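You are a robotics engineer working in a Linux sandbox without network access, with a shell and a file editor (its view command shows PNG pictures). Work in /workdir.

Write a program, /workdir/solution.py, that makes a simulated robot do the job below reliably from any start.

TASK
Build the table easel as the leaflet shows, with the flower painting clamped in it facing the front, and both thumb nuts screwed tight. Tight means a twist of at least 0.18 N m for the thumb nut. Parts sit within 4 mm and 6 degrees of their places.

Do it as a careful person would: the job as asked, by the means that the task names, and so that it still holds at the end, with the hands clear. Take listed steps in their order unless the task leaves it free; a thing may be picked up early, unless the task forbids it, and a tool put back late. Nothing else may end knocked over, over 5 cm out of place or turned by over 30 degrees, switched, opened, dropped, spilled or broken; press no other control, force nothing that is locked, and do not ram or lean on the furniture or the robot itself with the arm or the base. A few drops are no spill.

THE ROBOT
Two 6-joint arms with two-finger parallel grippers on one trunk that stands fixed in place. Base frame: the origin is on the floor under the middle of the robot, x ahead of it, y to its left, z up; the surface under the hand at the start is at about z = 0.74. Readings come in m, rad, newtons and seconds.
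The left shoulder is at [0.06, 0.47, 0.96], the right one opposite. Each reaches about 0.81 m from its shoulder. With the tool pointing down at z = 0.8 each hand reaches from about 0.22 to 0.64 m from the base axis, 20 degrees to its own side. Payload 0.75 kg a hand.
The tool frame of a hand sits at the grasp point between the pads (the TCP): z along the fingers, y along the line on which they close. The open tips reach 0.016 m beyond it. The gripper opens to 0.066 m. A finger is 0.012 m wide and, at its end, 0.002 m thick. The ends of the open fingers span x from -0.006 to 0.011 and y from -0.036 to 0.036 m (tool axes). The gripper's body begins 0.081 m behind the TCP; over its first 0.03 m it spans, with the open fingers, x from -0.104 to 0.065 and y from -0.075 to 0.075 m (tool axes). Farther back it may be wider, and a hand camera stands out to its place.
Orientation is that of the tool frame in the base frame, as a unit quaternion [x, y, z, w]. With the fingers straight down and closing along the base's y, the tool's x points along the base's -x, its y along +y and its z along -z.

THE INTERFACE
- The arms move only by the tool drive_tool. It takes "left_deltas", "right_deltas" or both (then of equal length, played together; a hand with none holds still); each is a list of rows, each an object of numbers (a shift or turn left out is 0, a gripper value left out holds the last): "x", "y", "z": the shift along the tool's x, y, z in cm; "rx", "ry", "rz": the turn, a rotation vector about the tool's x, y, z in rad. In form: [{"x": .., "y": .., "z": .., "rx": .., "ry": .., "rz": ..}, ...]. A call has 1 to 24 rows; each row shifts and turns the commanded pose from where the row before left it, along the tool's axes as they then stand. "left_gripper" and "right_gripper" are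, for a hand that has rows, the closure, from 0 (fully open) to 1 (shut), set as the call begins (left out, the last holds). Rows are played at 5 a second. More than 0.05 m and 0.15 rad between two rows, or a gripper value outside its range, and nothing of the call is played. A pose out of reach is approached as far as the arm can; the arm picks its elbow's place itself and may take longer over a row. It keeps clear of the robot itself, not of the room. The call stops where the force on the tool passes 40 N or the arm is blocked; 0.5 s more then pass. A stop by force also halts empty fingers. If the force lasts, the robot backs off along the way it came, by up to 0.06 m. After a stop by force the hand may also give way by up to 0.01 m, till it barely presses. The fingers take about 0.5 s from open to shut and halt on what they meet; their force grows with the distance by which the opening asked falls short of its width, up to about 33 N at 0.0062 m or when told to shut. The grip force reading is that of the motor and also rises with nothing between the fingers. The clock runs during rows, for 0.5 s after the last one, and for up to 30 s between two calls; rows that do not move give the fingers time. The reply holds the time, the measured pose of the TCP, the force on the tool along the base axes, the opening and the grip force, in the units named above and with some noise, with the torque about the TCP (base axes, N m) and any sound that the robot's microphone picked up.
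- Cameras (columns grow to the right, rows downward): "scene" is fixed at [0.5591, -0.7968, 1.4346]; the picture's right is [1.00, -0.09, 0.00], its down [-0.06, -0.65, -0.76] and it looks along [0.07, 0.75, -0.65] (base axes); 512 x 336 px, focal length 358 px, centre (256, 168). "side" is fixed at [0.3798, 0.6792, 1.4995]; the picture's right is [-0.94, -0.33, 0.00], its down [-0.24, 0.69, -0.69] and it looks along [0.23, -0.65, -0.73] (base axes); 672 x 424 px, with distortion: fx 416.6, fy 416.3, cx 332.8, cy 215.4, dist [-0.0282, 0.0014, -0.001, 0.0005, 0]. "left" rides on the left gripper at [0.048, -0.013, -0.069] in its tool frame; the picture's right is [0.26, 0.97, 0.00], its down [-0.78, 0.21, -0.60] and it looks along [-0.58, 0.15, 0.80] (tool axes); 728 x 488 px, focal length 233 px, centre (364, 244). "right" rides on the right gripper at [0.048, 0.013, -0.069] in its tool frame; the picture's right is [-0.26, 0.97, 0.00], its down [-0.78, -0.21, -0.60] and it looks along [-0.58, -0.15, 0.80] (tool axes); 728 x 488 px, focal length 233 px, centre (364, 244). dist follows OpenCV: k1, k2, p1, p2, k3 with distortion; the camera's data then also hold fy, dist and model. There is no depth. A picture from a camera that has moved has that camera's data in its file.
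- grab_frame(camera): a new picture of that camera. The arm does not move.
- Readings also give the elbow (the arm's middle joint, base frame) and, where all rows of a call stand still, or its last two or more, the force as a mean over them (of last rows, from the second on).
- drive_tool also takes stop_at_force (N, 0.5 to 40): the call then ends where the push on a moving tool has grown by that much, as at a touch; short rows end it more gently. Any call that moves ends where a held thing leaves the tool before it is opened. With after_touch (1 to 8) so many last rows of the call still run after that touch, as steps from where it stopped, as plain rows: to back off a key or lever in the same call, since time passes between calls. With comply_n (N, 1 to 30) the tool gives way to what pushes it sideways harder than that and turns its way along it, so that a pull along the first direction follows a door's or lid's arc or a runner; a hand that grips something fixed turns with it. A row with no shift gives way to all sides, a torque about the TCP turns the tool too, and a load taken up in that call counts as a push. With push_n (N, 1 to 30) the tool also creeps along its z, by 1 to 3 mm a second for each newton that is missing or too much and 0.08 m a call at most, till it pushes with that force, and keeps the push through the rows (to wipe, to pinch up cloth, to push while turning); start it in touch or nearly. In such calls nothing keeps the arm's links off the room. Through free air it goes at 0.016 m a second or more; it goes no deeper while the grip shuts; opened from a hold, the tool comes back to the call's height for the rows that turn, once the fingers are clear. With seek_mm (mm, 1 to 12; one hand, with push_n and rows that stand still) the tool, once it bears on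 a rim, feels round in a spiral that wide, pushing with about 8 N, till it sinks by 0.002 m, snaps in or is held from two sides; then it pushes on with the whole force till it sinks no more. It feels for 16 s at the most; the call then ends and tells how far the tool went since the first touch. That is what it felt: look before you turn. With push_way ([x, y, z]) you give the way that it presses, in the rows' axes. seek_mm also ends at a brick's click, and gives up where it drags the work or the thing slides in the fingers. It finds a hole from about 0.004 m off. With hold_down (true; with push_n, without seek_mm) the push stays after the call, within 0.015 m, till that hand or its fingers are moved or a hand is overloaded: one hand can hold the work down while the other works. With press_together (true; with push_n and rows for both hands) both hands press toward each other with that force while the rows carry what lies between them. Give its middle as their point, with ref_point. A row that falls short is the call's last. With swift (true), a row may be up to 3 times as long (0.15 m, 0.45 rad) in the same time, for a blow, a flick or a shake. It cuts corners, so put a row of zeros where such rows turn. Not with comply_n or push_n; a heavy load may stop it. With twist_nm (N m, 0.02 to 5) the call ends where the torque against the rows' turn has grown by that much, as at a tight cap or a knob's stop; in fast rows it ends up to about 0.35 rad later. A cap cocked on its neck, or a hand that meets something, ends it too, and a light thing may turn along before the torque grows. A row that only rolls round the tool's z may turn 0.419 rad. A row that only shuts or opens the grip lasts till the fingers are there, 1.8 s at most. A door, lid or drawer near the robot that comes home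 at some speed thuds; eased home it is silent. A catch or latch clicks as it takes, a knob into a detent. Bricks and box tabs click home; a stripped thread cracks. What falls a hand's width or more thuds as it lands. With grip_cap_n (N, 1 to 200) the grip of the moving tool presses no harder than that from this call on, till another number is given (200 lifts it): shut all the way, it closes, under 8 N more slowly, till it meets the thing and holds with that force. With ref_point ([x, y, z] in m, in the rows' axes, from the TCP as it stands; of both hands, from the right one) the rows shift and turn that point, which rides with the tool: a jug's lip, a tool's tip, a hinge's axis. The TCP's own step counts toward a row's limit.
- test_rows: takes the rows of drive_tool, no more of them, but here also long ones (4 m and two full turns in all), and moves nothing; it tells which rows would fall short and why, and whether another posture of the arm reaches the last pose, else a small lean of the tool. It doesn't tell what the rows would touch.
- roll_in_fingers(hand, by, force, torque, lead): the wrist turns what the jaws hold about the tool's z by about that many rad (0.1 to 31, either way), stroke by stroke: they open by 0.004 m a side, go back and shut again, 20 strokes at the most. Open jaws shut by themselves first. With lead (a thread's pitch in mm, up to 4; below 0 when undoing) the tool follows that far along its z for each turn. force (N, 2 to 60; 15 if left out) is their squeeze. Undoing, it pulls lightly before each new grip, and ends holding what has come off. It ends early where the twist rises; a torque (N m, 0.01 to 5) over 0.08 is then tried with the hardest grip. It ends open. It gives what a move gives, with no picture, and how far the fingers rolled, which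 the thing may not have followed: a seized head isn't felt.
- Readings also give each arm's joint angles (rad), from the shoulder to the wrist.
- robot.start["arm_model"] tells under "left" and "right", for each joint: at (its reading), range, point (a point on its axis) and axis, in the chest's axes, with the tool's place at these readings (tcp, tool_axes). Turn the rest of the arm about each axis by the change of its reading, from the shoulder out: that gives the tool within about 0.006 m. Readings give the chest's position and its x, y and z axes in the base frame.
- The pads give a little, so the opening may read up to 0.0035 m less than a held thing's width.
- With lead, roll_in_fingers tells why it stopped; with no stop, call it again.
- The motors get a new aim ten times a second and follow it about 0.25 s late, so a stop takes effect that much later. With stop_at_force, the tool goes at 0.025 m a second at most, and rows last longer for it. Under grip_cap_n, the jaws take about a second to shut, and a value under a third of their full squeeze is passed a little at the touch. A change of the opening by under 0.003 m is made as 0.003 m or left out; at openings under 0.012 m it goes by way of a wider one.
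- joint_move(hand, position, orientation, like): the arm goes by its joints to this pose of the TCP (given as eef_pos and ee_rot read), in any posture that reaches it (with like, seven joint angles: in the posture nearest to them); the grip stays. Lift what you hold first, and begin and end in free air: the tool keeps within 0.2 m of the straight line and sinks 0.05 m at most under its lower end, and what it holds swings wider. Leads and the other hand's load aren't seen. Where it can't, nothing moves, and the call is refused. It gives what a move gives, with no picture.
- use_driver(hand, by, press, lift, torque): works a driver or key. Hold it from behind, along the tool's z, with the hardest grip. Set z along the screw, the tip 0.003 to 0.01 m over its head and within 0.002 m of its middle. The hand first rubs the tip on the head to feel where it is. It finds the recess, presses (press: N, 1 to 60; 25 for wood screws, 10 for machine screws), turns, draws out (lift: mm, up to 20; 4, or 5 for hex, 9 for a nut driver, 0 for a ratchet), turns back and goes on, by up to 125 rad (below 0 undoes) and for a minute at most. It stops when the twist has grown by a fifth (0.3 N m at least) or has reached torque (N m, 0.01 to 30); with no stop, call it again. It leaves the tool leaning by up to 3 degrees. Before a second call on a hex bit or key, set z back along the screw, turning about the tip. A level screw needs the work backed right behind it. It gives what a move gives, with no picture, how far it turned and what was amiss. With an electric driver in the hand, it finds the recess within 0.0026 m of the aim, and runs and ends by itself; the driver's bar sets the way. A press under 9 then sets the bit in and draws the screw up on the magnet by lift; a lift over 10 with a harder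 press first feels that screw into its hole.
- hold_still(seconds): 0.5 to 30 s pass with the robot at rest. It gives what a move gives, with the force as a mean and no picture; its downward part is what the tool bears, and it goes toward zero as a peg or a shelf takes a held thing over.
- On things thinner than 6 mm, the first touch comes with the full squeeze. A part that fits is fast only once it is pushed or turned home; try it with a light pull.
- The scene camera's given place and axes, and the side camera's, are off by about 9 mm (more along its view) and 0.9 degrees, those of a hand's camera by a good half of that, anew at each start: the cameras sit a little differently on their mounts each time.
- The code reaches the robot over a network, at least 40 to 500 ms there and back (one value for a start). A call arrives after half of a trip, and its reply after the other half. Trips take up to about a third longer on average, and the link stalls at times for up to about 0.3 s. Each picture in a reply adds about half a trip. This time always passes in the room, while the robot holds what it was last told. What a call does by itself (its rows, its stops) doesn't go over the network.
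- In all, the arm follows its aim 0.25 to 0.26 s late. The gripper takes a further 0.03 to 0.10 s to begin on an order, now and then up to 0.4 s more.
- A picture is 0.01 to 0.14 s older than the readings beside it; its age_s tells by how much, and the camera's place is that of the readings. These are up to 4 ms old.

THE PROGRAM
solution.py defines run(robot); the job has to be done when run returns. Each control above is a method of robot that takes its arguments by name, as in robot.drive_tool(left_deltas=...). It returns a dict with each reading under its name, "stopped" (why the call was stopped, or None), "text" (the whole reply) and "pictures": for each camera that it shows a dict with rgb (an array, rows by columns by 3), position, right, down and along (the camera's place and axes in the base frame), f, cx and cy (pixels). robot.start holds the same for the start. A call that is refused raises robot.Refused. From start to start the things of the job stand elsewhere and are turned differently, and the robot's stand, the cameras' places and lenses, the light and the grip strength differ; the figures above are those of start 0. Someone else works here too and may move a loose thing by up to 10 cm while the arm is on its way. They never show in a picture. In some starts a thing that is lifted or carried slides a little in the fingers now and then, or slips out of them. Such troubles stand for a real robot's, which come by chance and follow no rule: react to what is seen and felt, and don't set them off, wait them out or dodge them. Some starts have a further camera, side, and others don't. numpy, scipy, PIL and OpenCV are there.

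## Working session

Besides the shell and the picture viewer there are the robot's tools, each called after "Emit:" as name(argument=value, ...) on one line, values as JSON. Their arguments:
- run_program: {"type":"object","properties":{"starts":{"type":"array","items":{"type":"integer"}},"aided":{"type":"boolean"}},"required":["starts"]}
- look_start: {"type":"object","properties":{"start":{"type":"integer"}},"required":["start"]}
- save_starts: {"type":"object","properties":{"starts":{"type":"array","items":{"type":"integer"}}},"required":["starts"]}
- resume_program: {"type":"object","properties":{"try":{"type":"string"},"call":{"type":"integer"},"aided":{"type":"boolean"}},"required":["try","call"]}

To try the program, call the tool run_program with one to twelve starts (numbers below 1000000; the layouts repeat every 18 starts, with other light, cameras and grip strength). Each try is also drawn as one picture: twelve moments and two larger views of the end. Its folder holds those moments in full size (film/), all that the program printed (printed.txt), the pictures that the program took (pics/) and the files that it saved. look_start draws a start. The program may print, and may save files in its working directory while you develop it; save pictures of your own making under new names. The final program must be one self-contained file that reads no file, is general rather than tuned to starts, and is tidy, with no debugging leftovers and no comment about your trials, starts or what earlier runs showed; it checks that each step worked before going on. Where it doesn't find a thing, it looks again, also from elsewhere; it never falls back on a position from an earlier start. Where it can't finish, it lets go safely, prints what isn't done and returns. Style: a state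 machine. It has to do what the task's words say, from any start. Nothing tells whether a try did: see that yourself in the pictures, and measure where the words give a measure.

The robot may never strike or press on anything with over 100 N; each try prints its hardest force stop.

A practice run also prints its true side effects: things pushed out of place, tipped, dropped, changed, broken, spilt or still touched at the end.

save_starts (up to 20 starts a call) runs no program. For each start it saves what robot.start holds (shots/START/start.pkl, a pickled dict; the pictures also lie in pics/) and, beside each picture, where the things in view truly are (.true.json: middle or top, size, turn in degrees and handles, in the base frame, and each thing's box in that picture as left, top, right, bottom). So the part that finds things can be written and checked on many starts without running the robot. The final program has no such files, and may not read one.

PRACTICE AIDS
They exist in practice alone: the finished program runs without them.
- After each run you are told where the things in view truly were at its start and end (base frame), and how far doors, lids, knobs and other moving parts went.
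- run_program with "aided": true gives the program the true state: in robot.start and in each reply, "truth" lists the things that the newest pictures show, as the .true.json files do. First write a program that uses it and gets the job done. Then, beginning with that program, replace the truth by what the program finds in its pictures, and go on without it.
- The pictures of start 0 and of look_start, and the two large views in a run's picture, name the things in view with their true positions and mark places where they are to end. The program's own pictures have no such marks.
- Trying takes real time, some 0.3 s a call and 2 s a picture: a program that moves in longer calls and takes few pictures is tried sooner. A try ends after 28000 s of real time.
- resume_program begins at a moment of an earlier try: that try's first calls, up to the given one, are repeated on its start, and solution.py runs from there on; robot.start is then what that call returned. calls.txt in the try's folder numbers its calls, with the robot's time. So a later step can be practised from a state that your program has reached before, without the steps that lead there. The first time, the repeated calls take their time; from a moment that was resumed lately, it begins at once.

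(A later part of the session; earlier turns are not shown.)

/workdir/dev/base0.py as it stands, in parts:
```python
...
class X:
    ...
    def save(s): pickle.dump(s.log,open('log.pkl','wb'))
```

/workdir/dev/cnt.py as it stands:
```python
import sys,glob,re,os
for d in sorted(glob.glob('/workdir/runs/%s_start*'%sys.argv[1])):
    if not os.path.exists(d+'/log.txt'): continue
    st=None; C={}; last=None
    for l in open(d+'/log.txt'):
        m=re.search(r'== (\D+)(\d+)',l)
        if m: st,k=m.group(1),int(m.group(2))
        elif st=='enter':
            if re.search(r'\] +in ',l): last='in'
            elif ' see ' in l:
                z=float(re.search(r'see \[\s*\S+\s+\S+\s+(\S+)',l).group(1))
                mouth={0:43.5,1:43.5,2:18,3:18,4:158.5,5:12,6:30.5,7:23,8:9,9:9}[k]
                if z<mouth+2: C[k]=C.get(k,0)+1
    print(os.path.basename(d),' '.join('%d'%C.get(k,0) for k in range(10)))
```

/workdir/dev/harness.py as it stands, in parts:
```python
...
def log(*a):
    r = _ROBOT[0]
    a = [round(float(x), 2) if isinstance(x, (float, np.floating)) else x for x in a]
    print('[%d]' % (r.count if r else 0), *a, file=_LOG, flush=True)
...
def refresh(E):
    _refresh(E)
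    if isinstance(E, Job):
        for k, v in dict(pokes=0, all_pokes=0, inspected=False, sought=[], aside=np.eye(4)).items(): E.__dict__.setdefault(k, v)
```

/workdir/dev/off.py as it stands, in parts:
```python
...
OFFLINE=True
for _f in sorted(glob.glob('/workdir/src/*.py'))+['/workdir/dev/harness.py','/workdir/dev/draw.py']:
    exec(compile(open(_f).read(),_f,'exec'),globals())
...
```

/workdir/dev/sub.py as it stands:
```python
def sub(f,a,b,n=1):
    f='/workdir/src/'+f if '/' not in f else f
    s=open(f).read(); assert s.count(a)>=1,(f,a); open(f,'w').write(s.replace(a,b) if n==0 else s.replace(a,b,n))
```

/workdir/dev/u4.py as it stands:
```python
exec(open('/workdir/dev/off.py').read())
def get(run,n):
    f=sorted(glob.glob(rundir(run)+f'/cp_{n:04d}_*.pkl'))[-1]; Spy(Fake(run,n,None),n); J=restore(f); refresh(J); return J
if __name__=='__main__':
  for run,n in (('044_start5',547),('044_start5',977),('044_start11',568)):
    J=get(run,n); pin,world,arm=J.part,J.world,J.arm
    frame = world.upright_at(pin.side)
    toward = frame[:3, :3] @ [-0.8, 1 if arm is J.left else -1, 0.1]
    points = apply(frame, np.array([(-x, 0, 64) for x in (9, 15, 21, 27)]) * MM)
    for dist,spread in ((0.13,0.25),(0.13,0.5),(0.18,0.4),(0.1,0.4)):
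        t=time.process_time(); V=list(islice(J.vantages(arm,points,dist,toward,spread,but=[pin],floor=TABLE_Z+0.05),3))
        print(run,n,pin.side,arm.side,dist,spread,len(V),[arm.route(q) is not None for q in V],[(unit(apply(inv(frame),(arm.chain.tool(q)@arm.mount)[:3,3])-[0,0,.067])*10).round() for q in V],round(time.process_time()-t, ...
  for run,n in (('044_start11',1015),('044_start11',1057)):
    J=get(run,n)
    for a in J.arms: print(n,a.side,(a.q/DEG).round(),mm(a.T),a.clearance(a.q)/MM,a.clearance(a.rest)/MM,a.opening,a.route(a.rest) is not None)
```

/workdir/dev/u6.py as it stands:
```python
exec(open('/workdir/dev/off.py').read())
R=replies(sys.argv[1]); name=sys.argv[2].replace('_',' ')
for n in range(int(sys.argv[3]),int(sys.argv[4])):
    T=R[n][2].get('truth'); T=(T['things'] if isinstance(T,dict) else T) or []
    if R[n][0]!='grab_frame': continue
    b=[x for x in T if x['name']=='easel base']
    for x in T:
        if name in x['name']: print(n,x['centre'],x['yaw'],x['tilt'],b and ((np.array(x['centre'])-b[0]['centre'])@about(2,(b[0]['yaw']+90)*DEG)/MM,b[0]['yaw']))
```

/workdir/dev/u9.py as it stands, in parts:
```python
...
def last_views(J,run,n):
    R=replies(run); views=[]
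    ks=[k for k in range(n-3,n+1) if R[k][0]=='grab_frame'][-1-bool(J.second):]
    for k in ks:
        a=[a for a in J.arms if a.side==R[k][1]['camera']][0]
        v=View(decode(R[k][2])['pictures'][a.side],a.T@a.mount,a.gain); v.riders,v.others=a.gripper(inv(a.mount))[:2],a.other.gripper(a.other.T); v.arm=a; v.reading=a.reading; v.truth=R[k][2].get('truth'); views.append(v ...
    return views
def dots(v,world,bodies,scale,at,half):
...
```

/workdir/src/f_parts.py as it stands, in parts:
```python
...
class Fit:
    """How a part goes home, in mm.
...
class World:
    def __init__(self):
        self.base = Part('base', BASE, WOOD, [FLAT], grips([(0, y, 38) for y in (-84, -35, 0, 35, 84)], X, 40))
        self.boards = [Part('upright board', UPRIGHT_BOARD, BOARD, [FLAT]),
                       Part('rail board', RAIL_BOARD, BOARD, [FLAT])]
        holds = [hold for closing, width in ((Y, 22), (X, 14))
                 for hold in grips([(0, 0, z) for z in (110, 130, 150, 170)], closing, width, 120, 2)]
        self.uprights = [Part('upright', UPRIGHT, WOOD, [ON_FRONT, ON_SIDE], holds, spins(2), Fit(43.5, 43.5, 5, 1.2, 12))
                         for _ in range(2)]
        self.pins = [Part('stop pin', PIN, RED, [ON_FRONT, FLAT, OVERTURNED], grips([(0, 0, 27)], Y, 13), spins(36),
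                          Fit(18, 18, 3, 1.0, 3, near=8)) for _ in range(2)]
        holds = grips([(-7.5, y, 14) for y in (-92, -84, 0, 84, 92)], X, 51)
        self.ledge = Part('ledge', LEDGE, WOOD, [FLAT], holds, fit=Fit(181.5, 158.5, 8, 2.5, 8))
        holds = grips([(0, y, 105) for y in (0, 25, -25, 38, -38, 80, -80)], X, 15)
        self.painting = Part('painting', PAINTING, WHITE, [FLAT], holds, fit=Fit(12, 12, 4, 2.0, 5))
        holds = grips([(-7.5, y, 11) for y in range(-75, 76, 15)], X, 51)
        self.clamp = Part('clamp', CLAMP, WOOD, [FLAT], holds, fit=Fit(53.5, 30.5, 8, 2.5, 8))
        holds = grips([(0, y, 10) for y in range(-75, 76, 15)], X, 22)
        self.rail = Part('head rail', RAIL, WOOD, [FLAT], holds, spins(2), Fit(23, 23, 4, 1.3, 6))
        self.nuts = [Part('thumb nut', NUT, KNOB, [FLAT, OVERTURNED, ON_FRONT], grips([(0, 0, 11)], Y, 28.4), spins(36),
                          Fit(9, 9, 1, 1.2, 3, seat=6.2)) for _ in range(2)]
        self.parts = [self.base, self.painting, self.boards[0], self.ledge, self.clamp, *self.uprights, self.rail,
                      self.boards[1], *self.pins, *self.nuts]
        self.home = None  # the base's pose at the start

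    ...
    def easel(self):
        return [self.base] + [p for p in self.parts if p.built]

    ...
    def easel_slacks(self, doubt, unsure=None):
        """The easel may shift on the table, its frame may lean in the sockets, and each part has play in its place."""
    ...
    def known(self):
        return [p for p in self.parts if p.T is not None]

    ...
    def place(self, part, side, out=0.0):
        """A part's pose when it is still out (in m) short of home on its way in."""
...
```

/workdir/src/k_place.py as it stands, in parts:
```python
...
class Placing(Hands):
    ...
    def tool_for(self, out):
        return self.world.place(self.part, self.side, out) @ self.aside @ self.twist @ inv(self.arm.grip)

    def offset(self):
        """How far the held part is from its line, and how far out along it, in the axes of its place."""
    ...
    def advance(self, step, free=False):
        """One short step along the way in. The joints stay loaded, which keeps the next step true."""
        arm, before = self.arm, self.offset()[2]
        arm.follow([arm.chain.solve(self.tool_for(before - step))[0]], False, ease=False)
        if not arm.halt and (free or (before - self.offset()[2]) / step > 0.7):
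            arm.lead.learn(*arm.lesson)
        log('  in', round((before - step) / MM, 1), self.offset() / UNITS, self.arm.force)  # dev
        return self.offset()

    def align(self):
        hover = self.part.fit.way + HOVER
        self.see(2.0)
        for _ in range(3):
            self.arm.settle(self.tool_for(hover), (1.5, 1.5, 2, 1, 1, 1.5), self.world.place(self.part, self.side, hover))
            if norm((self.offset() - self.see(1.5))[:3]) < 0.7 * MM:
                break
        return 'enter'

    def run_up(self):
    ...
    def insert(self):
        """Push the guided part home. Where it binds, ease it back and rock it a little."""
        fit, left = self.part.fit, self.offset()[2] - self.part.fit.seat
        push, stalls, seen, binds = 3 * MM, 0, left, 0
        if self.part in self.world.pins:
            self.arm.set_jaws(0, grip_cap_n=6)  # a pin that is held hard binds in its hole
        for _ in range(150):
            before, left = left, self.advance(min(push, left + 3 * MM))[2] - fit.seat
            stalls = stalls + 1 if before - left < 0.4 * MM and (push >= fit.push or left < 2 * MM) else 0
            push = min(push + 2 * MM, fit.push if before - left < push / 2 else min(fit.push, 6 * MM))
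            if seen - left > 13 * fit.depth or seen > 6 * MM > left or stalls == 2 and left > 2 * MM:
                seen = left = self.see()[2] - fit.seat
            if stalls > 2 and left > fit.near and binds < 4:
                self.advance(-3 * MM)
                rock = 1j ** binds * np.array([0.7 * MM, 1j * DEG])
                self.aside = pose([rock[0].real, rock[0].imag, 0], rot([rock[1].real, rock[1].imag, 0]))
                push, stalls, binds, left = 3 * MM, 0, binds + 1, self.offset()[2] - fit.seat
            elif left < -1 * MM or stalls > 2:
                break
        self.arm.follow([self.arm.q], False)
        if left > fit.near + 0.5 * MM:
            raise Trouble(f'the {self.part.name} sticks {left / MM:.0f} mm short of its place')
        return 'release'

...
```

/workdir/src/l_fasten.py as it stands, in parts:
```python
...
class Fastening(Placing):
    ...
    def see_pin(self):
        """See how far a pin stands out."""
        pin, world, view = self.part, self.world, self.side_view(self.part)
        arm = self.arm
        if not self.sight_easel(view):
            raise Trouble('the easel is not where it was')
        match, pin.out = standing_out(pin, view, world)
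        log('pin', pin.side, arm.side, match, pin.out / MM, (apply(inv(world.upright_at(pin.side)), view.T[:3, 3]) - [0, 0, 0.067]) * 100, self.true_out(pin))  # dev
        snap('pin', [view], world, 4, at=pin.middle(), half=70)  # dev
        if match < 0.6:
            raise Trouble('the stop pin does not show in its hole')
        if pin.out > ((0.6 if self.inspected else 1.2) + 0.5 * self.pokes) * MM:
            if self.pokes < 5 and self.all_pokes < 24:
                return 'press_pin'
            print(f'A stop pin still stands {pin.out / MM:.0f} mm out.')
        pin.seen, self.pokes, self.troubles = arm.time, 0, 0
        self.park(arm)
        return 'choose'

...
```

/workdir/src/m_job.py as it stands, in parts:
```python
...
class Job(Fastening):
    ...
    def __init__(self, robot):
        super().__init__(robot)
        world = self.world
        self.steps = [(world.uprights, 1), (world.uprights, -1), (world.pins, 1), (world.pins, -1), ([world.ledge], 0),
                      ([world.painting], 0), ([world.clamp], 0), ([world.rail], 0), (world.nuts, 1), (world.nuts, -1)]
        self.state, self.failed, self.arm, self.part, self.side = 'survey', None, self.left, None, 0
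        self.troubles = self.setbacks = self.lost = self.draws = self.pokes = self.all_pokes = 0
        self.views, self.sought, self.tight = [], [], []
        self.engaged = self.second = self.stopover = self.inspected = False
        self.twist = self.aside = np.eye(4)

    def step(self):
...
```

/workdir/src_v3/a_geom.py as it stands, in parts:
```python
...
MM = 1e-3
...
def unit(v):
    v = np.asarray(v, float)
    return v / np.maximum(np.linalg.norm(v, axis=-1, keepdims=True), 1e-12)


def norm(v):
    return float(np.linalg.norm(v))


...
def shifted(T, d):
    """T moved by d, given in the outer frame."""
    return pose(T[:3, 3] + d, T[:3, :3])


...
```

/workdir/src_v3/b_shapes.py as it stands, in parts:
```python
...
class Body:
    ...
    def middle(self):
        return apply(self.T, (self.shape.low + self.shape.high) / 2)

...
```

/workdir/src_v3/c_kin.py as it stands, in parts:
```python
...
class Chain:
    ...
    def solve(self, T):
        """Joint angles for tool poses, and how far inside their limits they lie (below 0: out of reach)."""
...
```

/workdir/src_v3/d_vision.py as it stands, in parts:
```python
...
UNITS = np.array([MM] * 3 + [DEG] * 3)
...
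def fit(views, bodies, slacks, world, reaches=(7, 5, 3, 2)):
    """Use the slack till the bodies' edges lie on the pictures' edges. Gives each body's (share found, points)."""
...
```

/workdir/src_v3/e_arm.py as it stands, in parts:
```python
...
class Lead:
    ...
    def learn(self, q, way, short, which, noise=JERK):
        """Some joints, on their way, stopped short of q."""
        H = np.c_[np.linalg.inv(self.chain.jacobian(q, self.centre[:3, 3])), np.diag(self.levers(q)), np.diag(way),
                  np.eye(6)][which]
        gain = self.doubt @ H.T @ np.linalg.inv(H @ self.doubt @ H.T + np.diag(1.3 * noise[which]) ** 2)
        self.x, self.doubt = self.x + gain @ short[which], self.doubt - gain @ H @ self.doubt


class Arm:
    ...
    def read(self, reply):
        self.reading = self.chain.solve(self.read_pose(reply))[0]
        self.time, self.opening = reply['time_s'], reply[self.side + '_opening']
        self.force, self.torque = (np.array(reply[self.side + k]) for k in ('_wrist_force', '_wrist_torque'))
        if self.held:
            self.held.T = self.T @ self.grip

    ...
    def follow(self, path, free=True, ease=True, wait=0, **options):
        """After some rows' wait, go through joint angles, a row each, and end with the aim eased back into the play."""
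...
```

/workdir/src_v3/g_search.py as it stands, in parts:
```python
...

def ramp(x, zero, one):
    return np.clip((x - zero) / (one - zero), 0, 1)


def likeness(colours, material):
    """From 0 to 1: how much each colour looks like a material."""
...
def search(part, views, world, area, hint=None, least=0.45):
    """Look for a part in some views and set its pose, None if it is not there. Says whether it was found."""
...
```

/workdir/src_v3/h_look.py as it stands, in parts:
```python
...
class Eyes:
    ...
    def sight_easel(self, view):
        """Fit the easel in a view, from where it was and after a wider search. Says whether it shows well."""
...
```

```bash
cd /workdir; python dev/cnt.py 048; for s in 38 41 49 52; do echo "--- $s"; grep -E "==|TROUBLE|END" runs/048_start$s/log.txt | grep -E "take|TROUBLE|END|grip_nut|press_pin|seek|draw_base|set_down" | sed 's/  */ /g; s/== //; s/t=//' | awk '{printf "%s | ", $0}' | cut -c1-1800; echo; done; python - <<'E'
from PIL import Image
import glob
ims=[Image.open(sorted(glob.glob(f'/workdir/runs/048_start{s}/*_inspect.jpg'))[-1]) for s in (40,41)]
print(ims[0].size)
im=Image.new('RGB',(1456,976))
for k,a in enumerate(ims): im.paste(a.resize((1456,488)),(0,488*k))
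im.save('/tmp/v.png')
E
```

```text
048_start36 1 1 1 1 1 1 1 2 1 1
048_start38 1 1 1 1 1 1 1 1 1 1
048_start40 3 1 1 1 1 1 1 1 1 1
048_start41 1 1 1 1 1 1 1 1 1 2
048_start43 1 1 1 2 1 1 1 1 2 1
048_start47 1 4 1 2 1 1 1 1 1 1
048_start49 1 8 1 1 1 1 1 1 1 5
048_start52 1 1 1 2 1 1 1 1 1 1
--- 38
[61] draw_base0 187 | [97] take0 285 | [171] take1 400 | [248] take2 521 | [315] take3 655 | [382] take4 776 | [471] take5 911 | [554] take6 1091 | [618] take7 1200 | [684] take8 1312 | [736] grip_nut9 1435 | [852] press_pin9 1754 | [880] TROUBLE the easel is not where it was | [897] press_pin9 1881 | [929] take9 1956 | [969] grip_nut10 2026 | [1107] grip_nut10 2317 | [1278] press_pin10 2667 | [1307] press_pin10 2748 | [1350] END None setbacks 1 2875 cpu 171 | 

--- 41
[60] draw_base0 191 | [95] take0 299 | [168] take1 417 | [230] take2 523 | [296] take3 659 | [376] take4 831 | [462] take5 972 | [547] take6 1177 | [619] take7 1305 | [631] TROUBLE the head rail has left the fingers | [638] seek7 1346 | [649] take7 1373 | [720] take8 1521 | [733] set_down8 1556 | [750] take8 1609 | [804] grip_nut9 1719 | [871] TROUBLE the easel is not where it was | [882] press_pin9 1943 | [908] TROUBLE the easel is not where it was | [922] press_pin9 2067 | [946] grip_nut9 2143 | [1020] take9 2335 | [1089] grip_nut10 2483 | [1268] grip_nut10 2917 | [1316] END None setbacks 3 3057 cpu 195 | 

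--- 49
[59] seek0 189 | [64] seek0 226 | [69] seek0 237 | [74] seek0 250 | [79] draw_base0 265 | [113] take0 350 | [183] take1 473 | [369] take2 708 | [428] take3 831 | [500] take4 999 | [588] take5 1141 | [663] take6 1325 | [726] take7 1436 | [782] take8 1540 | [793] set_down8 1572 | [818] take8 1662 | [865] grip_nut9 1780 | [958] press_pin9 2051 | [991] press_pin9 2149 | [1018] grip_nut9 2221 | [1057] take9 2332 | [1156] grip_nut10 2511 | [1358] press_pin10 2932 | [1385] grip_nut10 3002 | [1566] grip_nut10 3370 | [1761] press_pin10 3791 | [1804] END None setbacks 0 3928 cpu 251 | 

--- 52
[59] draw_base0 172 | [83] draw_base0 254 | [113] take0 321 | [176] take1 419 | [243] take2 524 | [309] take3 645 | [383] take4 778 | [468] take5 906 | [548] take6 1082 | [617] take7 1187 | [621] TROUBLE the head rail is no longer where it was | [627] seek7 1213 | [637] take7 1234 | [718] take8 1389 | [765] grip_nut9 1474 | [898] press_pin9 1800 | [927] grip_nut9 1878 | [965] take9 1968 | [1011] grip_nut10 2049 | [1081] grip_nut10 2241 | [1232] END None setbacks 1 2622 cpu 182 | 

(1456, 488)
```

View /workdir/runs/048_start41/film.png

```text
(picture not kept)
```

```bash
cd /workdir && sed -n '/def sight_easel/,/def look_down/p' src/h_look.py; awk -F'[][]' '$2>=874 && $2<=897' runs/048_start38/log.txt | cut -c1-150 | sed 's/  */ /g'; echo; awk -F'[][]' '$2>=866 && $2<=882 || $2>=905 && $2<=922' runs/048_start41/log.txt | cut -c1-150 | sed 's/  */ /g'; echo; awk -F'[][]' '$2>=612 && $2<=637' runs/048_start52/log.txt | cut -c1-150 | sed 's/  */ /g';  python dev/u6.py 048_start52 "head rail" 610 640 | cut -c1-60
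```

```text
    def sight_easel(self, view):
        """Fit the easel in a view, from where it was and after a wider search. Says whether it shows well."""
        world, results = self.world, []
        for doubt in (0, 2, 4):
            if doubt:
                hunt([view], world.easel_slacks(doubt)[0], world.known())
            shares = fit([view], world.easel(), world.easel_slacks(2), world.known(), (7, 5, 3, 2, 2)).values()
            results.append((sum(s * n for s, n in shares) / (sum(n for _, n in shares) + 10), [p.T for p in world.easel()]))
            if results[-1][0] > 0.75:
                break
        log('sight', [round(float(r[0]), 2) for r in results])  # dev
        share, poses = max(results, key=lambda r: r[0])
        for part, T in zip(world.easel(), poses):
            part.T = T
        return share > 0.5

    def find_easel(self, arm):
        """Look at the base and set the easel's pose. Gives how far that has changed, as a step in the room."""
        world, base, before = self.world, self.world.base, self.world.base.T
        for attempt in range(3):
            spot = apply(before, [-0.02, 0, 0.03])
            toward = Z - before[:3, 0] * 0.8 + 0.4 * unit(arm.chain.shoulder - spot) + 0.2 * self.dice.normal(size=3)
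            view = self.look(arm, square(spot, 0.07), 0.22 + 0.05 * attempt, toward, 0.3, but=world.easel(),
                             floor=TABLE_Z + 0.13)
            for wide in (False, True) if view else ():
                if wide:
                    base.T = None
                    world.rebuild()
                    if not search(base, [view], world, around(spot, 0.15)):
                        continue
                    world.lay(base, base.middle()[:2], about(2, heading(base.T[:3, 0])))
                    world.rebuild()
                if self.sight_easel(view):
                    log('easel', mm(base.T), mm(inv(before) @ base.T))  # dev
                    return base.T @ inv(before)
            base.T = before
            world.rebuild()
        raise Trouble('the base is not to be seen')
[876] == see_pin9 t=1808
[880] sight [0.49, 0.48, 0.49]
[880] TROUBLE the easel is not where it was
[881] == recover9 t=1820
[884] sight [0.68, 0.68, 0.68]
[884] easel [559.3 51.5 740.1 -0. -0.1 23.5] [ 1.4 -2.3 -1.7 -0.4 -0.2 -2. ]
[885] == choose9 t=1834
[885] == see_pin9 t=1834
[891] sight [0.65, 0.65, 0.65]
[891] pin 1 right 0.9 0.0 [-9.8 -8.6 1.3] ([0.9], ([0.556, 0.048], -67.0))
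[894] == choose9 t=1874
[894] == see_pin9 t=1874
[897] sight [0.58, 0.58, 0.58]
[897] pin -1 right 0.94 2.25 [ -9.9 -11. 1.8] ([2.9], ([0.556, 0.048], -67.0))
[897] == press_pin9 t=1881
[897] poke -1 right 2.94 [-0. -1. -0.3 -0.2 0.3 -1. 1. 0. -0.2]

[868] == choose9 t=1900
[868] == see_pin9 t=1900
[871] sight [0.46, 0.46, 0.46]
[871] TROUBLE the easel is not where it was
[872] == recover9 t=1909
[875] sight [0.65, 0.65, 0.65]
[875] easel [527. 86.1 740.7 -0.1 -0.4 22.5] [-0.8 -0.4 0.2 -0.1 -0. 0.3]
[876] == choose9 t=1919
[876] == see_pin9 t=1919
[882] sight [0.62, 0.62, 0.62]
[882] pin -1 left 0.63 1.25 [-9.2 9.3 0.9] ([2.7], ([0.525, 0.08], -68.0))
[882] == press_pin9 t=1943
[882] poke -1 right 2.58 [-0. -0.3 -1. -0. 1. -0.3 1. 0. -0. ]
[908] sight [0.46, 0.44, 0.44]
[908] TROUBLE the easel is not where it was
[909] == recover9 t=2018
[911] sight [0.66, 0.66, 0.66]
[911] easel [528.2 86.1 740.2 0.1 -0.2 23.6] [-0.1 -0.5 1.1 0.2 0.2 -0.2]
[912] == choose9 t=2025
[912] == see_pin9 t=2025
[917] sight [0.55, 0.56, 0.56]
[917] pin -1 right 0.78 0.0 [-10.9 -10.5 1.3] ([0.6], ([0.526, 0.08], -67.0))
[919] == choose9 t=2056
[919] == see_pin9 t=2056
[922] sight [0.63, 0.62, 0.62]
[922] pin 1 left 0.91 1.75 [-11.6 12. 2.1] ([2.8], ([0.526, 0.08], -67.0))
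[922] == press_pin9 t=2067
[922] poke 1 left 3.24 [-0. 0. -1. 0. 1. 0. 1. 0. -0.]

[616] spot head rail 0.55 [ 0.2 -0.3 -0.1] 1.15
[617] == choose7 t=1187
[617] plan head rail left 2.82 inf 0 [ 0. -75. 10.] [-0. 0.6 -0.8 1. 0.1 0. 0.1 -0.8 -0.6]
[617] == take7 t=1187
[621] confirm [0.0, 0.06, -0.03]
[621] reach head rail 0.06 [ 0. -0.6 0.4] [ 0.4 -0.6 0. 0.3 0. -0.1]
[621] TROUBLE the head rail is no longer where it was
[622] == recover7 t=1201
[622] == choose7 t=1201
[622] == spot7 t=1201
[626] spot head rail 0.05 False False
[627] == choose7 t=1213
[627] == seek7 t=1213
[631] seek head rail [635. 237.5 760. ] ba97 up79 he99 ra131 th83 th76
[632] == choose7 t=1224
[632] == spot7 t=1224
[636] spot head rail 1.04 [ 0.2 0.4 -0.4] 0.48
[637] == choose7 t=1234
[637] plan head rail left 2.4 inf 0 [ 0. 15. 10.] [-0. 0.5 -0.9 1. 0.1 0. 0.1 -0.9 -0.5]
[637] == take7 t=1234
614 [0.626, 0.246, 0.755] -86.0 0 []
616 [0.551, 0.266, 0.755] -86.0 0 []
621 [0.551, 0.266, 0.755] -86.0 0 []
624 [0.551, 0.266, 0.755] -86.0 0 []
626 [0.551, 0.266, 0.755] -86.0 0 (array([117.2, 279.7, -10.
629 [0.551, 0.266, 0.755] -86.0 0 (array([117.2, 279.7, -10.
631 [0.551, 0.266, 0.755] -86.0 0 []
634 [0.551, 0.266, 0.755] -86.0 0 []
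636 [0.551, 0.266, 0.755] -86.0 0 (array([117.2, 279.7, -10.
```

```bash
cd /workdir && cat > /tmp/a.py <<'E'
exec(open('/workdir/dev/u9.py').read().split("\nif __name__")[0])
ims=[]
for run,n in (('048_start41',872),('048_start38',881)):
    J=get(run,n); J.second=False; V=last_views(J,run,n-1); v=V[0]; J.sight_easel(v)
    sh=fit([v], J.world.easel(), J.world.easel_slacks(2), J.world.known(), (3, 2, 2))
    print(' '.join('%s%d/%d' % (b.name[:2], 100 * s, n) for b, (s, n) in sh.items() if n))
    ims.append(dots(v,J.world,J.world.easel(),2,J.part.middle(),240))
cv2.imwrite('/tmp/v.png',cv2.resize(np.hstack(ims),None,fx=0.85,fy=0.85,interpolation=cv2.INTER_AREA))
E
ls runs/048_start41/cp_087* runs/048_start38/cp_088* | cut -d@ -f1; sed -i 's/872/871/; s/881/880/; s/n-1)/n)/' /tmp/a.py; python /tmp/a.py
```

```text
runs/048_start38/cp_0881_recover9
runs/048_start38/cp_0885_choose9
runs/048_start41/cp_0872_recover9
runs/048_start41/cp_0876_choose9Traceback (most recent call last):
  File "/tmp/a.py", line 4, in <module>
    J=get(run,n); J.second=False; V=last_views(J,run,n); v=V[0]; J.sight_easel(v)
  File "<string>", line 3, in get
IndexError: list index out of range
```

View /tmp/v.png

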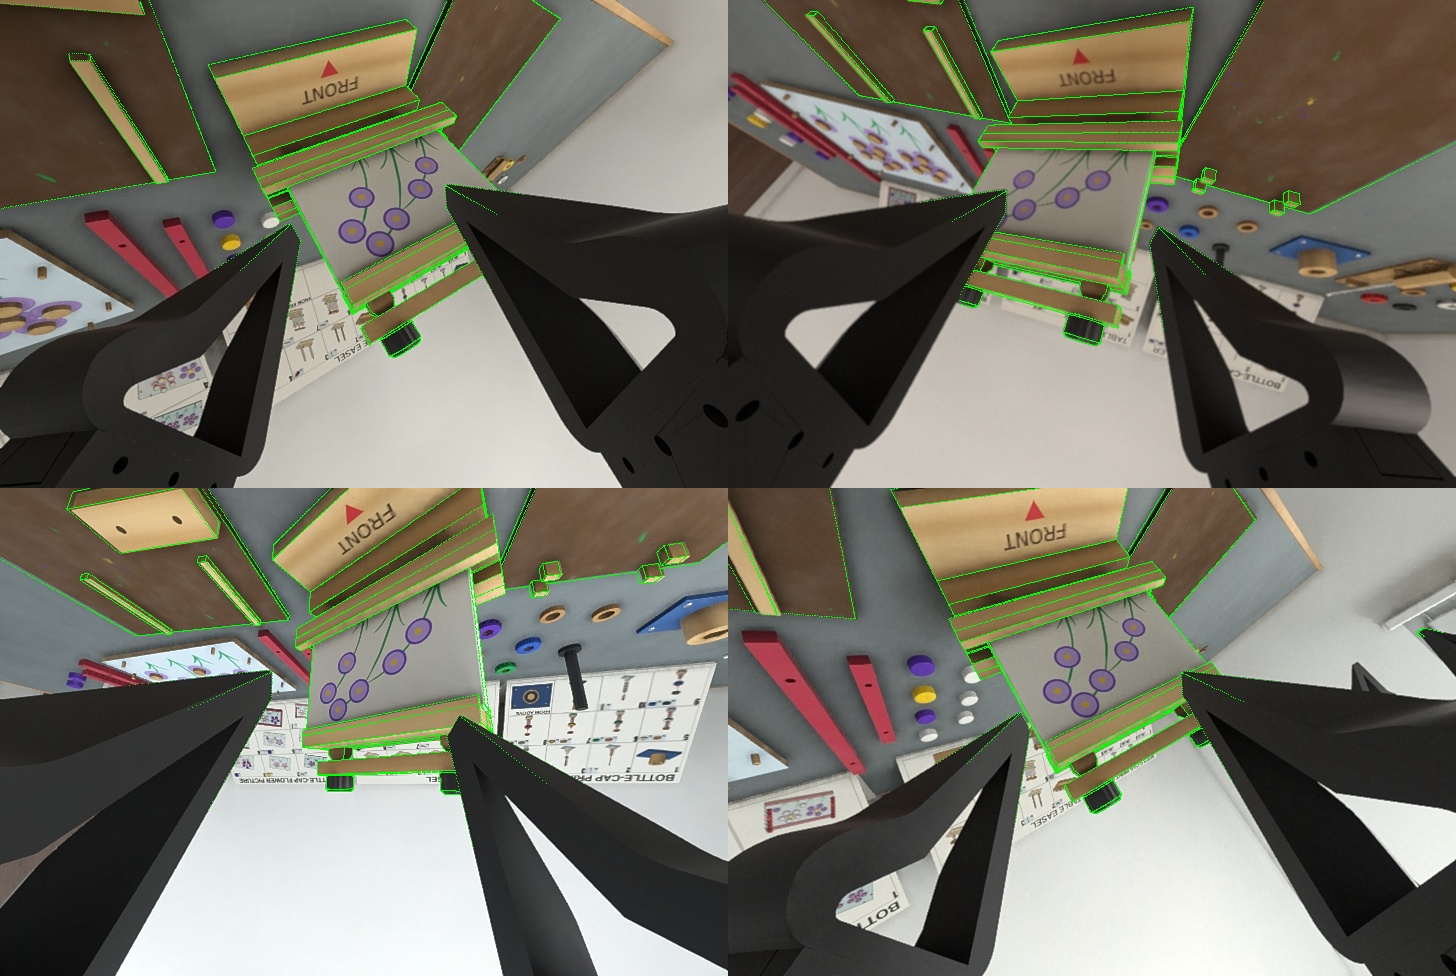

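```bash
cd /workdir && sed -i 's/871/872/; s/880/881/' /tmp/a.py; python /tmp/a.py
```

```text
[872] sight [0.46, 0.46, 0.56]
ba56/198 pa87/30 le50/117 cl69/89 up7/23 up14/31 he65/29 st24/38 st48/26
[881] sight [0.48, 0.48, 0.48]
ba30/200 pa77/24 le61/102 cl69/63 up38/23 up10/17 he94/48 st42/39 st40/17 th62/5
```

View /tmp/v.png

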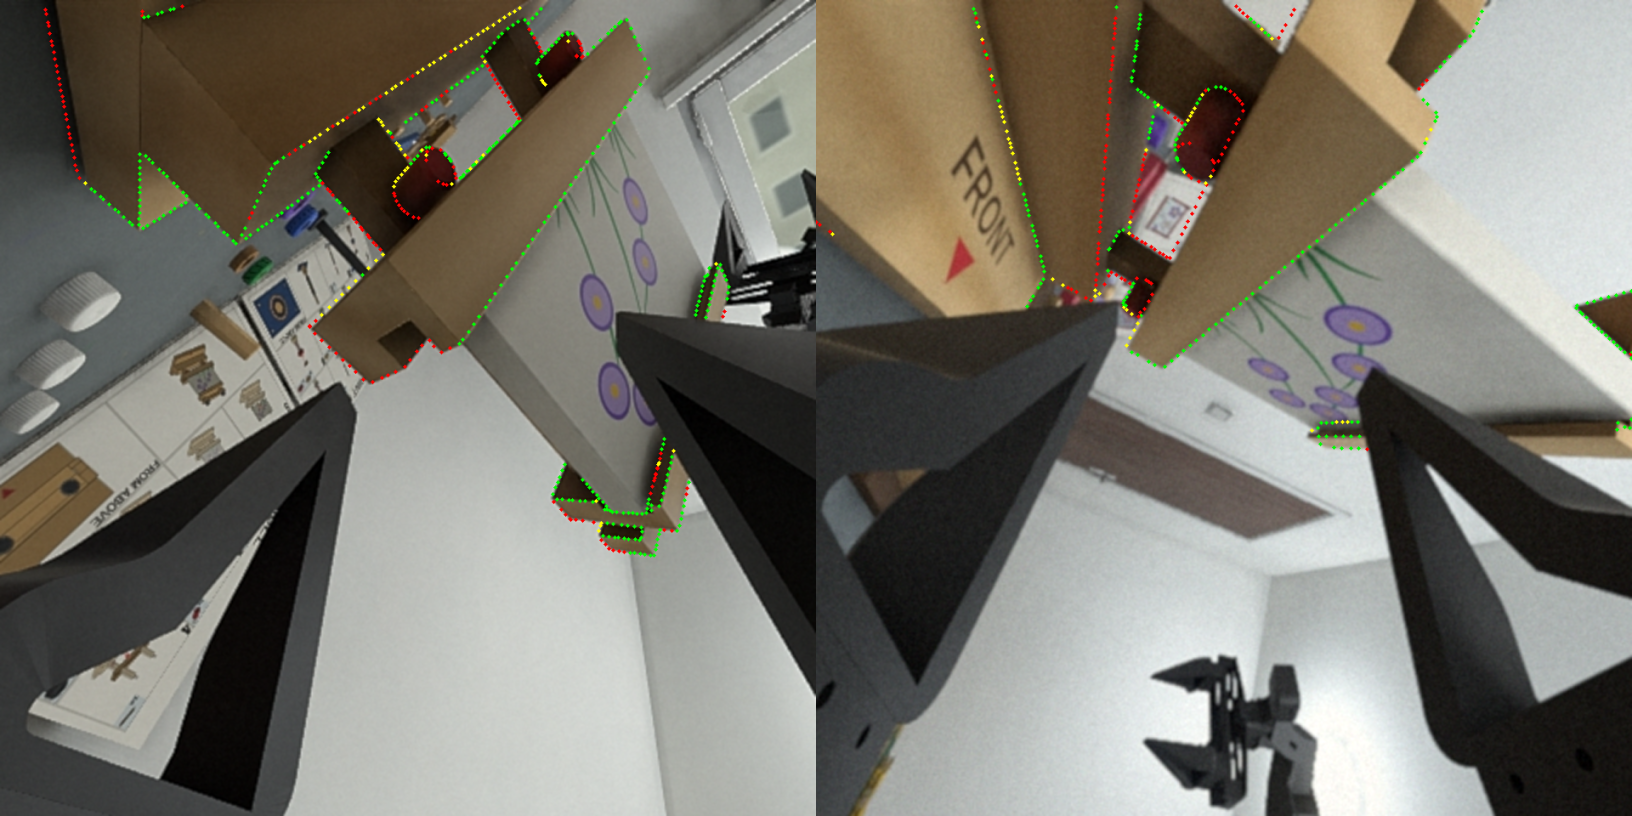

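```bash
cd /workdir && python - <<'E'
exec(open('/workdir/dev/sub.py').read())
sub('h_look.py','''Fit the easel in a view, from where it was and after a wider search. Says whether it shows well."""''','''Fit the easel in a view, from where it was and after a wider search. Gives the share of its edges found."""''')
sub('h_look.py',"        return share > 0.5\n\n    def find_easel","        return share\n\n    def find_easel")
sub('h_look.py',"if self.sight_easel(view):","if self.sight_easel(view) > 0.5:")
sub('l_fasten.py',"        if not self.sight_easel(view):\n","        if self.sight_easel(view) < 0.35:  # much of it lies in the ledge's shadow\n")
E
grep -n sight_easel src/*.py | cut -c1-120; cat > dev/pushes.py <<'E'
import sys,re,glob
# for run, k: kinematic offset at the last step before contact, and the see after each push
for a in sys.argv[1:]:
    run,k=a.split(':'); st=None; print(run,k); prev=None; mouth={0:43.5,1:43.5,2:18,3:18,4:158.5,5:12,6:30.5,7:23,8:9,9:9}[int(k)]; low=None
    for l in open(glob.glob('/workdir/runs/*'+run)[-1]+'/log.txt'):
        m=re.search(r'== (\D+\d+)',l)
        if m: st=m.group(1)
        elif st=='enter'+k:
            v=re.search(r' (in|see) [^\[]*\[([^\]]*)\]',l)
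            if not v: continue
            d=[float(x) for x in v.group(2).split()]
            if v.group(1)=='in':
                if d[2]>mouth-0.5: prev=d[:3]
                low=d[:3]
            elif d[2]<mouth+2: print('  ',l.split()[0],'last free',prev,'low',low,'see',d[:5])
E
python dev/pushes.py 048_start49:1 048_start47:1 048_start40:0 048_start49:9 047_start9:0 047_start17:0 | cut -c1-130
```

```text
src/h_look.py:152:    def sight_easel(self, view):
src/h_look.py:184:                if self.sight_easel(view) > 0.5:
src/l_fasten.py:105:        if self.sight_easel(view) < 0.35:  # much of it lies in the ledge's shadow
048_start49 1
   [229] last free [-0.5, 0.6, 45.4] low [5.2, 1.3, 41.8] see [0.8, 0.8, 41.0, 0.1, 0.4]
   [243] last free [0.3, 0.9, 48.7] low [2.7, 1.0, 40.8] see [2.5, 1.4, 40.3, 0.2, -0.6]
   [254] last free [0.8, -0.4, 44.4] low [4.0, 0.4, 40.3] see [2.0, 0.2, 40.1, 0.2, -0.0]
   [265] last free [0.3, -0.7, 45.6] low [3.6, 0.3, 40.3] see [1.7, 0.4, 39.9, 0.2, 0.0]
   [277] last free [-0.3, 0.1, 44.1] low [3.7, 1.1, 40.4] see [1.0, 1.2, 39.9, 0.2, 0.2]
   [287] last free [0.2, 0.8, 45.0] low [4.2, 0.4, 40.2] see [2.3, 0.1, 40.0, 0.1, -0.2]
   [297] last free [0.1, 0.1, 44.8] low [2.9, 0.7, 39.9] see [1.4, 0.6, 39.9, 0.1, -0.1]
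   [309] last free [-1.0, -0.3, 43.1] low [0.9, -1.9, 32.5] see [-0.9, -2.6, 32.2, -0.4, 0.8]
048_start47 1
   [232] last free [-1.0, 0.3, 43.2] low [3.4, 1.8, 42.8] see [2.8, 1.7, 42.5, 0.3, -0.8]
   [242] last free [-0.3, 0.4, 43.4] low [2.4, 2.0, 42.4] see [2.2, 2.0, 42.6, 0.5, -0.7]
   [256] last free [0.3, 1.0, 44.6] low [3.0, 0.5, 42.1] see [3.3, 0.5, 42.5, 0.2, -0.9]
   [268] last free [-0.4, -0.7, 44.0] low [1.8, -0.6, 36.0] see [0.4, -1.4, 36.3, -0.5, 0.0]
048_start40 0
   [128] last free [-0.0, -0.0, 44.8] low [4.0, 0.9, 38.9] see [-0.0, -0.3, 39.9, -0.1, 0.4]
   [132] last free [-0.0, -0.0, 44.8] low [4.0, 0.9, 38.9] see [0.2, -1.0, 35.0, -1.1, -0.2]
   [135] last free [-0.0, -0.0, 44.8] low [0.8, 0.5, 31.7] see [0.1, -0.6, 34.8, 0.7, -0.4]
048_start49 9
   [1095] last free [1.0, -0.2, 9.4] low [1.0, -0.2, 9.4] see [0.8, 0.0, 9.6, -0.2, -0.5]
   [1103] last free [0.8, 0.7, 9.3] low [0.8, 0.7, 9.3] see [-0.3, 1.1, 9.2, -0.2, -0.8]
   [1112] last free [1.1, -0.1, 9.4] low [1.1, -0.1, 9.4] see [1.3, 0.1, 9.1, 0.4, -0.3]
   [1127] last free [0.7, 0.3, 10.0] low [0.7, 0.3, 10.0] see [0.1, -0.3, 9.0, 0.9, -0.7]
   [1133] last free [-0.1, -0.4, 8.8] low [0.3, 0.5, 6.0] see [0.9, 0.8, 6.2, -0.1, -1.3]
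047_start9 0
   [170] last free [0.9, -0.5, 43.2] low [2.2, 0.1, 39.0] see [0.5, 0.0, 39.1, -0.2, -0.0]
   [179] last free [0.0, 0.6, 44.5] low [2.4, 0.5, 41.6] see [3.6, 1.0, 42.2, 0.1, -1.4]
   [187] last free [0.0, 0.6, 44.5] low [2.8, 1.3, 42.1] see [4.1, 1.7, 43.7, 0.7, -1.4]
   [190] last free [0.0, 0.6, 44.5] low [2.8, 1.3, 42.1] see [-1.1, -2.1, 43.4, -0.1, 0.3]
   [200] last free [0.6, 1.3, 46.1] low [1.2, 1.6, 33.7] see [-0.0, 1.1, 36.3, -0.1, 0.1]
047_start17 0
   [134] last free [0.4, 0.9, 44.7] low [3.5, 0.9, 39.7] see [-0.1, 0.1, 39.4, -0.2, 0.1]
   [144] last free [1.1, 0.6, 46.1] low [2.4, 0.6, 41.2] see [4.6, 1.3, 42.8, 0.0, -1.7]
   [148] last free [1.1, 0.6, 46.1] low [2.4, 0.6, 41.2] see [-1.0, 0.6, 43.2, -0.2, 0.1]
   [156] last free [1.1, 0.6, 46.1] low [2.9, -0.7, 39.3] see [0.7, -2.0, 40.3, -0.4, 0.2]
   [164] last free [1.1, 0.6, 46.1] low [1.4, 0.7, 37.7] see [-0.4, 1.5, 38.1, 0.5, 0.4]
```

```bash
cd /workdir && python - <<'E'
exec(open('/workdir/dev/sub.py').read())
sub('k_place.py','''        """One short step along the way in. The joints stay loaded, which keeps the next step true."""
        arm, before = self.arm, self.offset()[2]
        arm.follow([arm.chain.solve(self.tool_for(before - step))[0]], False, ease=False)
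        if not arm.halt and (free or (before - self.offset()[2]) / step > 0.7):
            arm.lead.learn(*arm.lesson)
        log('  in', round((before - step) / MM, 1), self.offset() / UNITS, self.arm.force)  # dev
        return self.offset()
''','''        """One short step along the way in. The joints stay loaded, which keeps the next step true.

        A soft arm that meets resistance veers off its line, so the step after such a one is aimed against that.
        """
        arm, before = self.arm, self.offset()[2]
        self.counter = capped(self.counter, 0 if free else abs(step) / 2)
        arm.follow([arm.chain.solve(shifted(self.tool_for(before - step), self.counter))[0]], False, ease=False)
        d = self.offset()
        if not arm.halt and (free or (before - d[2]) / step > 0.7):
            arm.lead.learn(*arm.lesson)
            self.counter = self.counter / 2
        else:
            veer = self.world.place(self.part, self.side)[:3, :2] @ d[:2]
            self.counter = self.counter - (veer - capped(veer, 0.6 * MM))
        log('  in', round((before - step) / MM, 1), d / UNITS, self.arm.force, self.counter / MM)  # dev
        return d
''')
sub('m_job.py',"        self.twist = self.aside = np.eye(4)\n","        self.twist, self.aside, self.counter = np.eye(4), np.eye(4), np.zeros(3)\n")
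sub('k_place.py',"        self.arm.follow([self.arm.q], False)\n        if left >","        self.arm.follow([self.arm.q], False)\n        self.counter = np.zeros(3)\n        if left >")
sub('f_parts.py',"Fit(9, 9, 1, 1.2, 3, seat=6.2)","Fit(9, 9, 1, 1.0, 3, seat=6.2)")
sub('/workdir/dev/harness.py',"dict(pokes=0, all_pokes=0,","dict(pokes=0, counter=np.zeros(3), all_pokes=0,")
E
sed -n 1,45p src/a_geom.py; ls runs/048_start49 runs/048_start47 runs/047_start9 runs/047_start17| grep -E "enter[01]@" | cut -d@ -f1
```

```text
from copy import copy
from functools import cached_property
from itertools import islice

import cv2
import numpy as np
from scipy.optimize import least_squares
from scipy.spatial import ConvexHull
from scipy.spatial.distance import cdist
from scipy.spatial.transform import Rotation

MM = 1e-3
DEG = np.pi / 180
X, Y, Z = np.eye(3)


# ---------------------------------------------------------------- geometry

def unit(v):
    v = np.asarray(v, float)
    return v / np.maximum(np.linalg.norm(v, axis=-1, keepdims=True), 1e-12)


def norm(v):
    return float(np.linalg.norm(v))


def rot(w):
    return cv2.Rodrigues(np.asarray(w, float))[0]


def rotvec(R):
    return Rotation.from_matrix(R).as_rotvec()


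def pose(p=(0, 0, 0), R=np.eye(3)):
    T = np.eye(4)
    T[:3, :3], T[:3, 3] = R, p
    return T


def turn(axis, angle):
    return pose(R=rot(np.asarray(axis, float) * angle))


cp_0124_enter0
cp_0226_enter1
cp_0159_enter0
cp_0256_enter1
cp_0166_enter0
cp_0219_enter1
cp_0145_enter0
cp_0217_enter1
```

```bash
cd /workdir && python - <<'E'
exec(open('/workdir/dev/sub.py').read())
sub('g_search.py','''def ramp(x, zero, one):
    return np.clip((x - zero) / (one - zero), 0, 1)


''','')
sub('a_geom.py','''def rot(w):
''','''def capped(v, most):
    return unit(v) * min(norm(v), most)


def ramp(x, zero, one):
    return np.clip((x - zero) / (one - zero), 0, 1)


def rot(w):
''')
E
head -12 src/g_search.py; ls runs/048_start49/*enter1@* runs/048_start47/*enter1@* runs/047_start9/*enter0@*| cut -d@ -f1; echo "3 take2" > dev/stop.txt; dev/build.sh dev/main.py
```

```text
# ---------------------------------------------------------------- finding things

CELL = 2.5 * MM
AREA = np.stack(np.meshgrid(np.arange(0.25, 0.85, CELL), np.arange(-0.65, 0.65, CELL), indexing='ij'), axis=-1)


def likeness(colours, material):
    """From 0 to 1: how much each colour looks like a material."""
    r, g, b = np.moveaxis(colours + 1, -1, 0)
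    light, warm, red = (r + g + b) / 3, (r - b) / (r + b), (r - g) / (r + g)
runs/047_start9/cp_0159_enter0
runs/048_start47/cp_0219_enter1
runs/048_start49/cp_0217_enter1
2639 solution.py
```

Emit:
resume_program(try="048_start49", call=217, aided=true)

```text
start 49: the program ran to its end; ended at 737 s after 172 calls; force stops 0; side effects: none; picture: runs/049_start49/film.png
truly, at the start (base frame, m): easel upright middle [0.551, -0.219, 0.763], turned 178.0 degrees; stop pin middle [0.444, -0.34, 0.765], turned 129.0 degrees; easel upright middle [0.615, -0.222, 0.763], turned 178.0 degrees; stop pin middle [0.507, -0.426, 0.746], turned 1.0 degrees; easel ledge middle [0.474, 0.314, 0.761], turned -98.0 degrees; flower painting middle [0.668, 0.287, 0.808], turned -98.0 degrees; canvas clamp middle [0.555, 0.303, 0.757], turned -98.0 degrees; head rail middle [0.623, 0.342, 0.755], turned 87.0 degrees; thumb nut middle [0.495, -0.229, 0.756], turned 105.0 degrees; thumb nut middle [0.481, -0.284, 0.756], turned -33.0 degrees; upright board middle [0.543, -0.219, 0.754], turned -92.0 degrees; easel base middle [0.594, 0.045, 0.765], turned -90.0 degrees; rail board middle [0.565, 0.302, 0.754], turned -98.0 degrees
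truly, at the end (base frame, m): easel upright middle [0.538, 0.104, 0.875], turned -66.0 degrees; stop pin middle [0.444, -0.34, 0.765], turned 129.0 degrees; easel upright middle [0.588, -0.006, 0.875], turned -66.0 degrees; stop pin middle [0.507, -0.426, 0.746], turned 1.0 degrees; easel ledge middle [0.474, 0.314, 0.761], turned -98.0 degrees; flower painting middle [0.668, 0.287, 0.808], turned -98.0 degrees; canvas clamp middle [0.555, 0.303, 0.757], turned -98.0 degrees; head rail middle [0.623, 0.342, 0.755], turned 87.0 degrees; thumb nut middle [0.495, -0.229, 0.756], turned 105.0 degrees; thumb nut middle [0.481, -0.284, 0.756], turned -33.0 degrees; upright board middle [0.543, -0.219, 0.754], turned -92.0 degrees; rail board middle [0.565, 0.302, 0.754], turned -98.0 degrees; peg picture board middle [0.794, -0.415, 0.754], turned -90.0 degrees; violet bottle cap middle [0.731, -0.084, 0.746], turned -21.0 degrees; easel base middle [0.558, 0.047, 0.765], turned -66.0 degrees; short frame bar middle [0.809, -0.142, 0.747], turned -1.0 degrees
```

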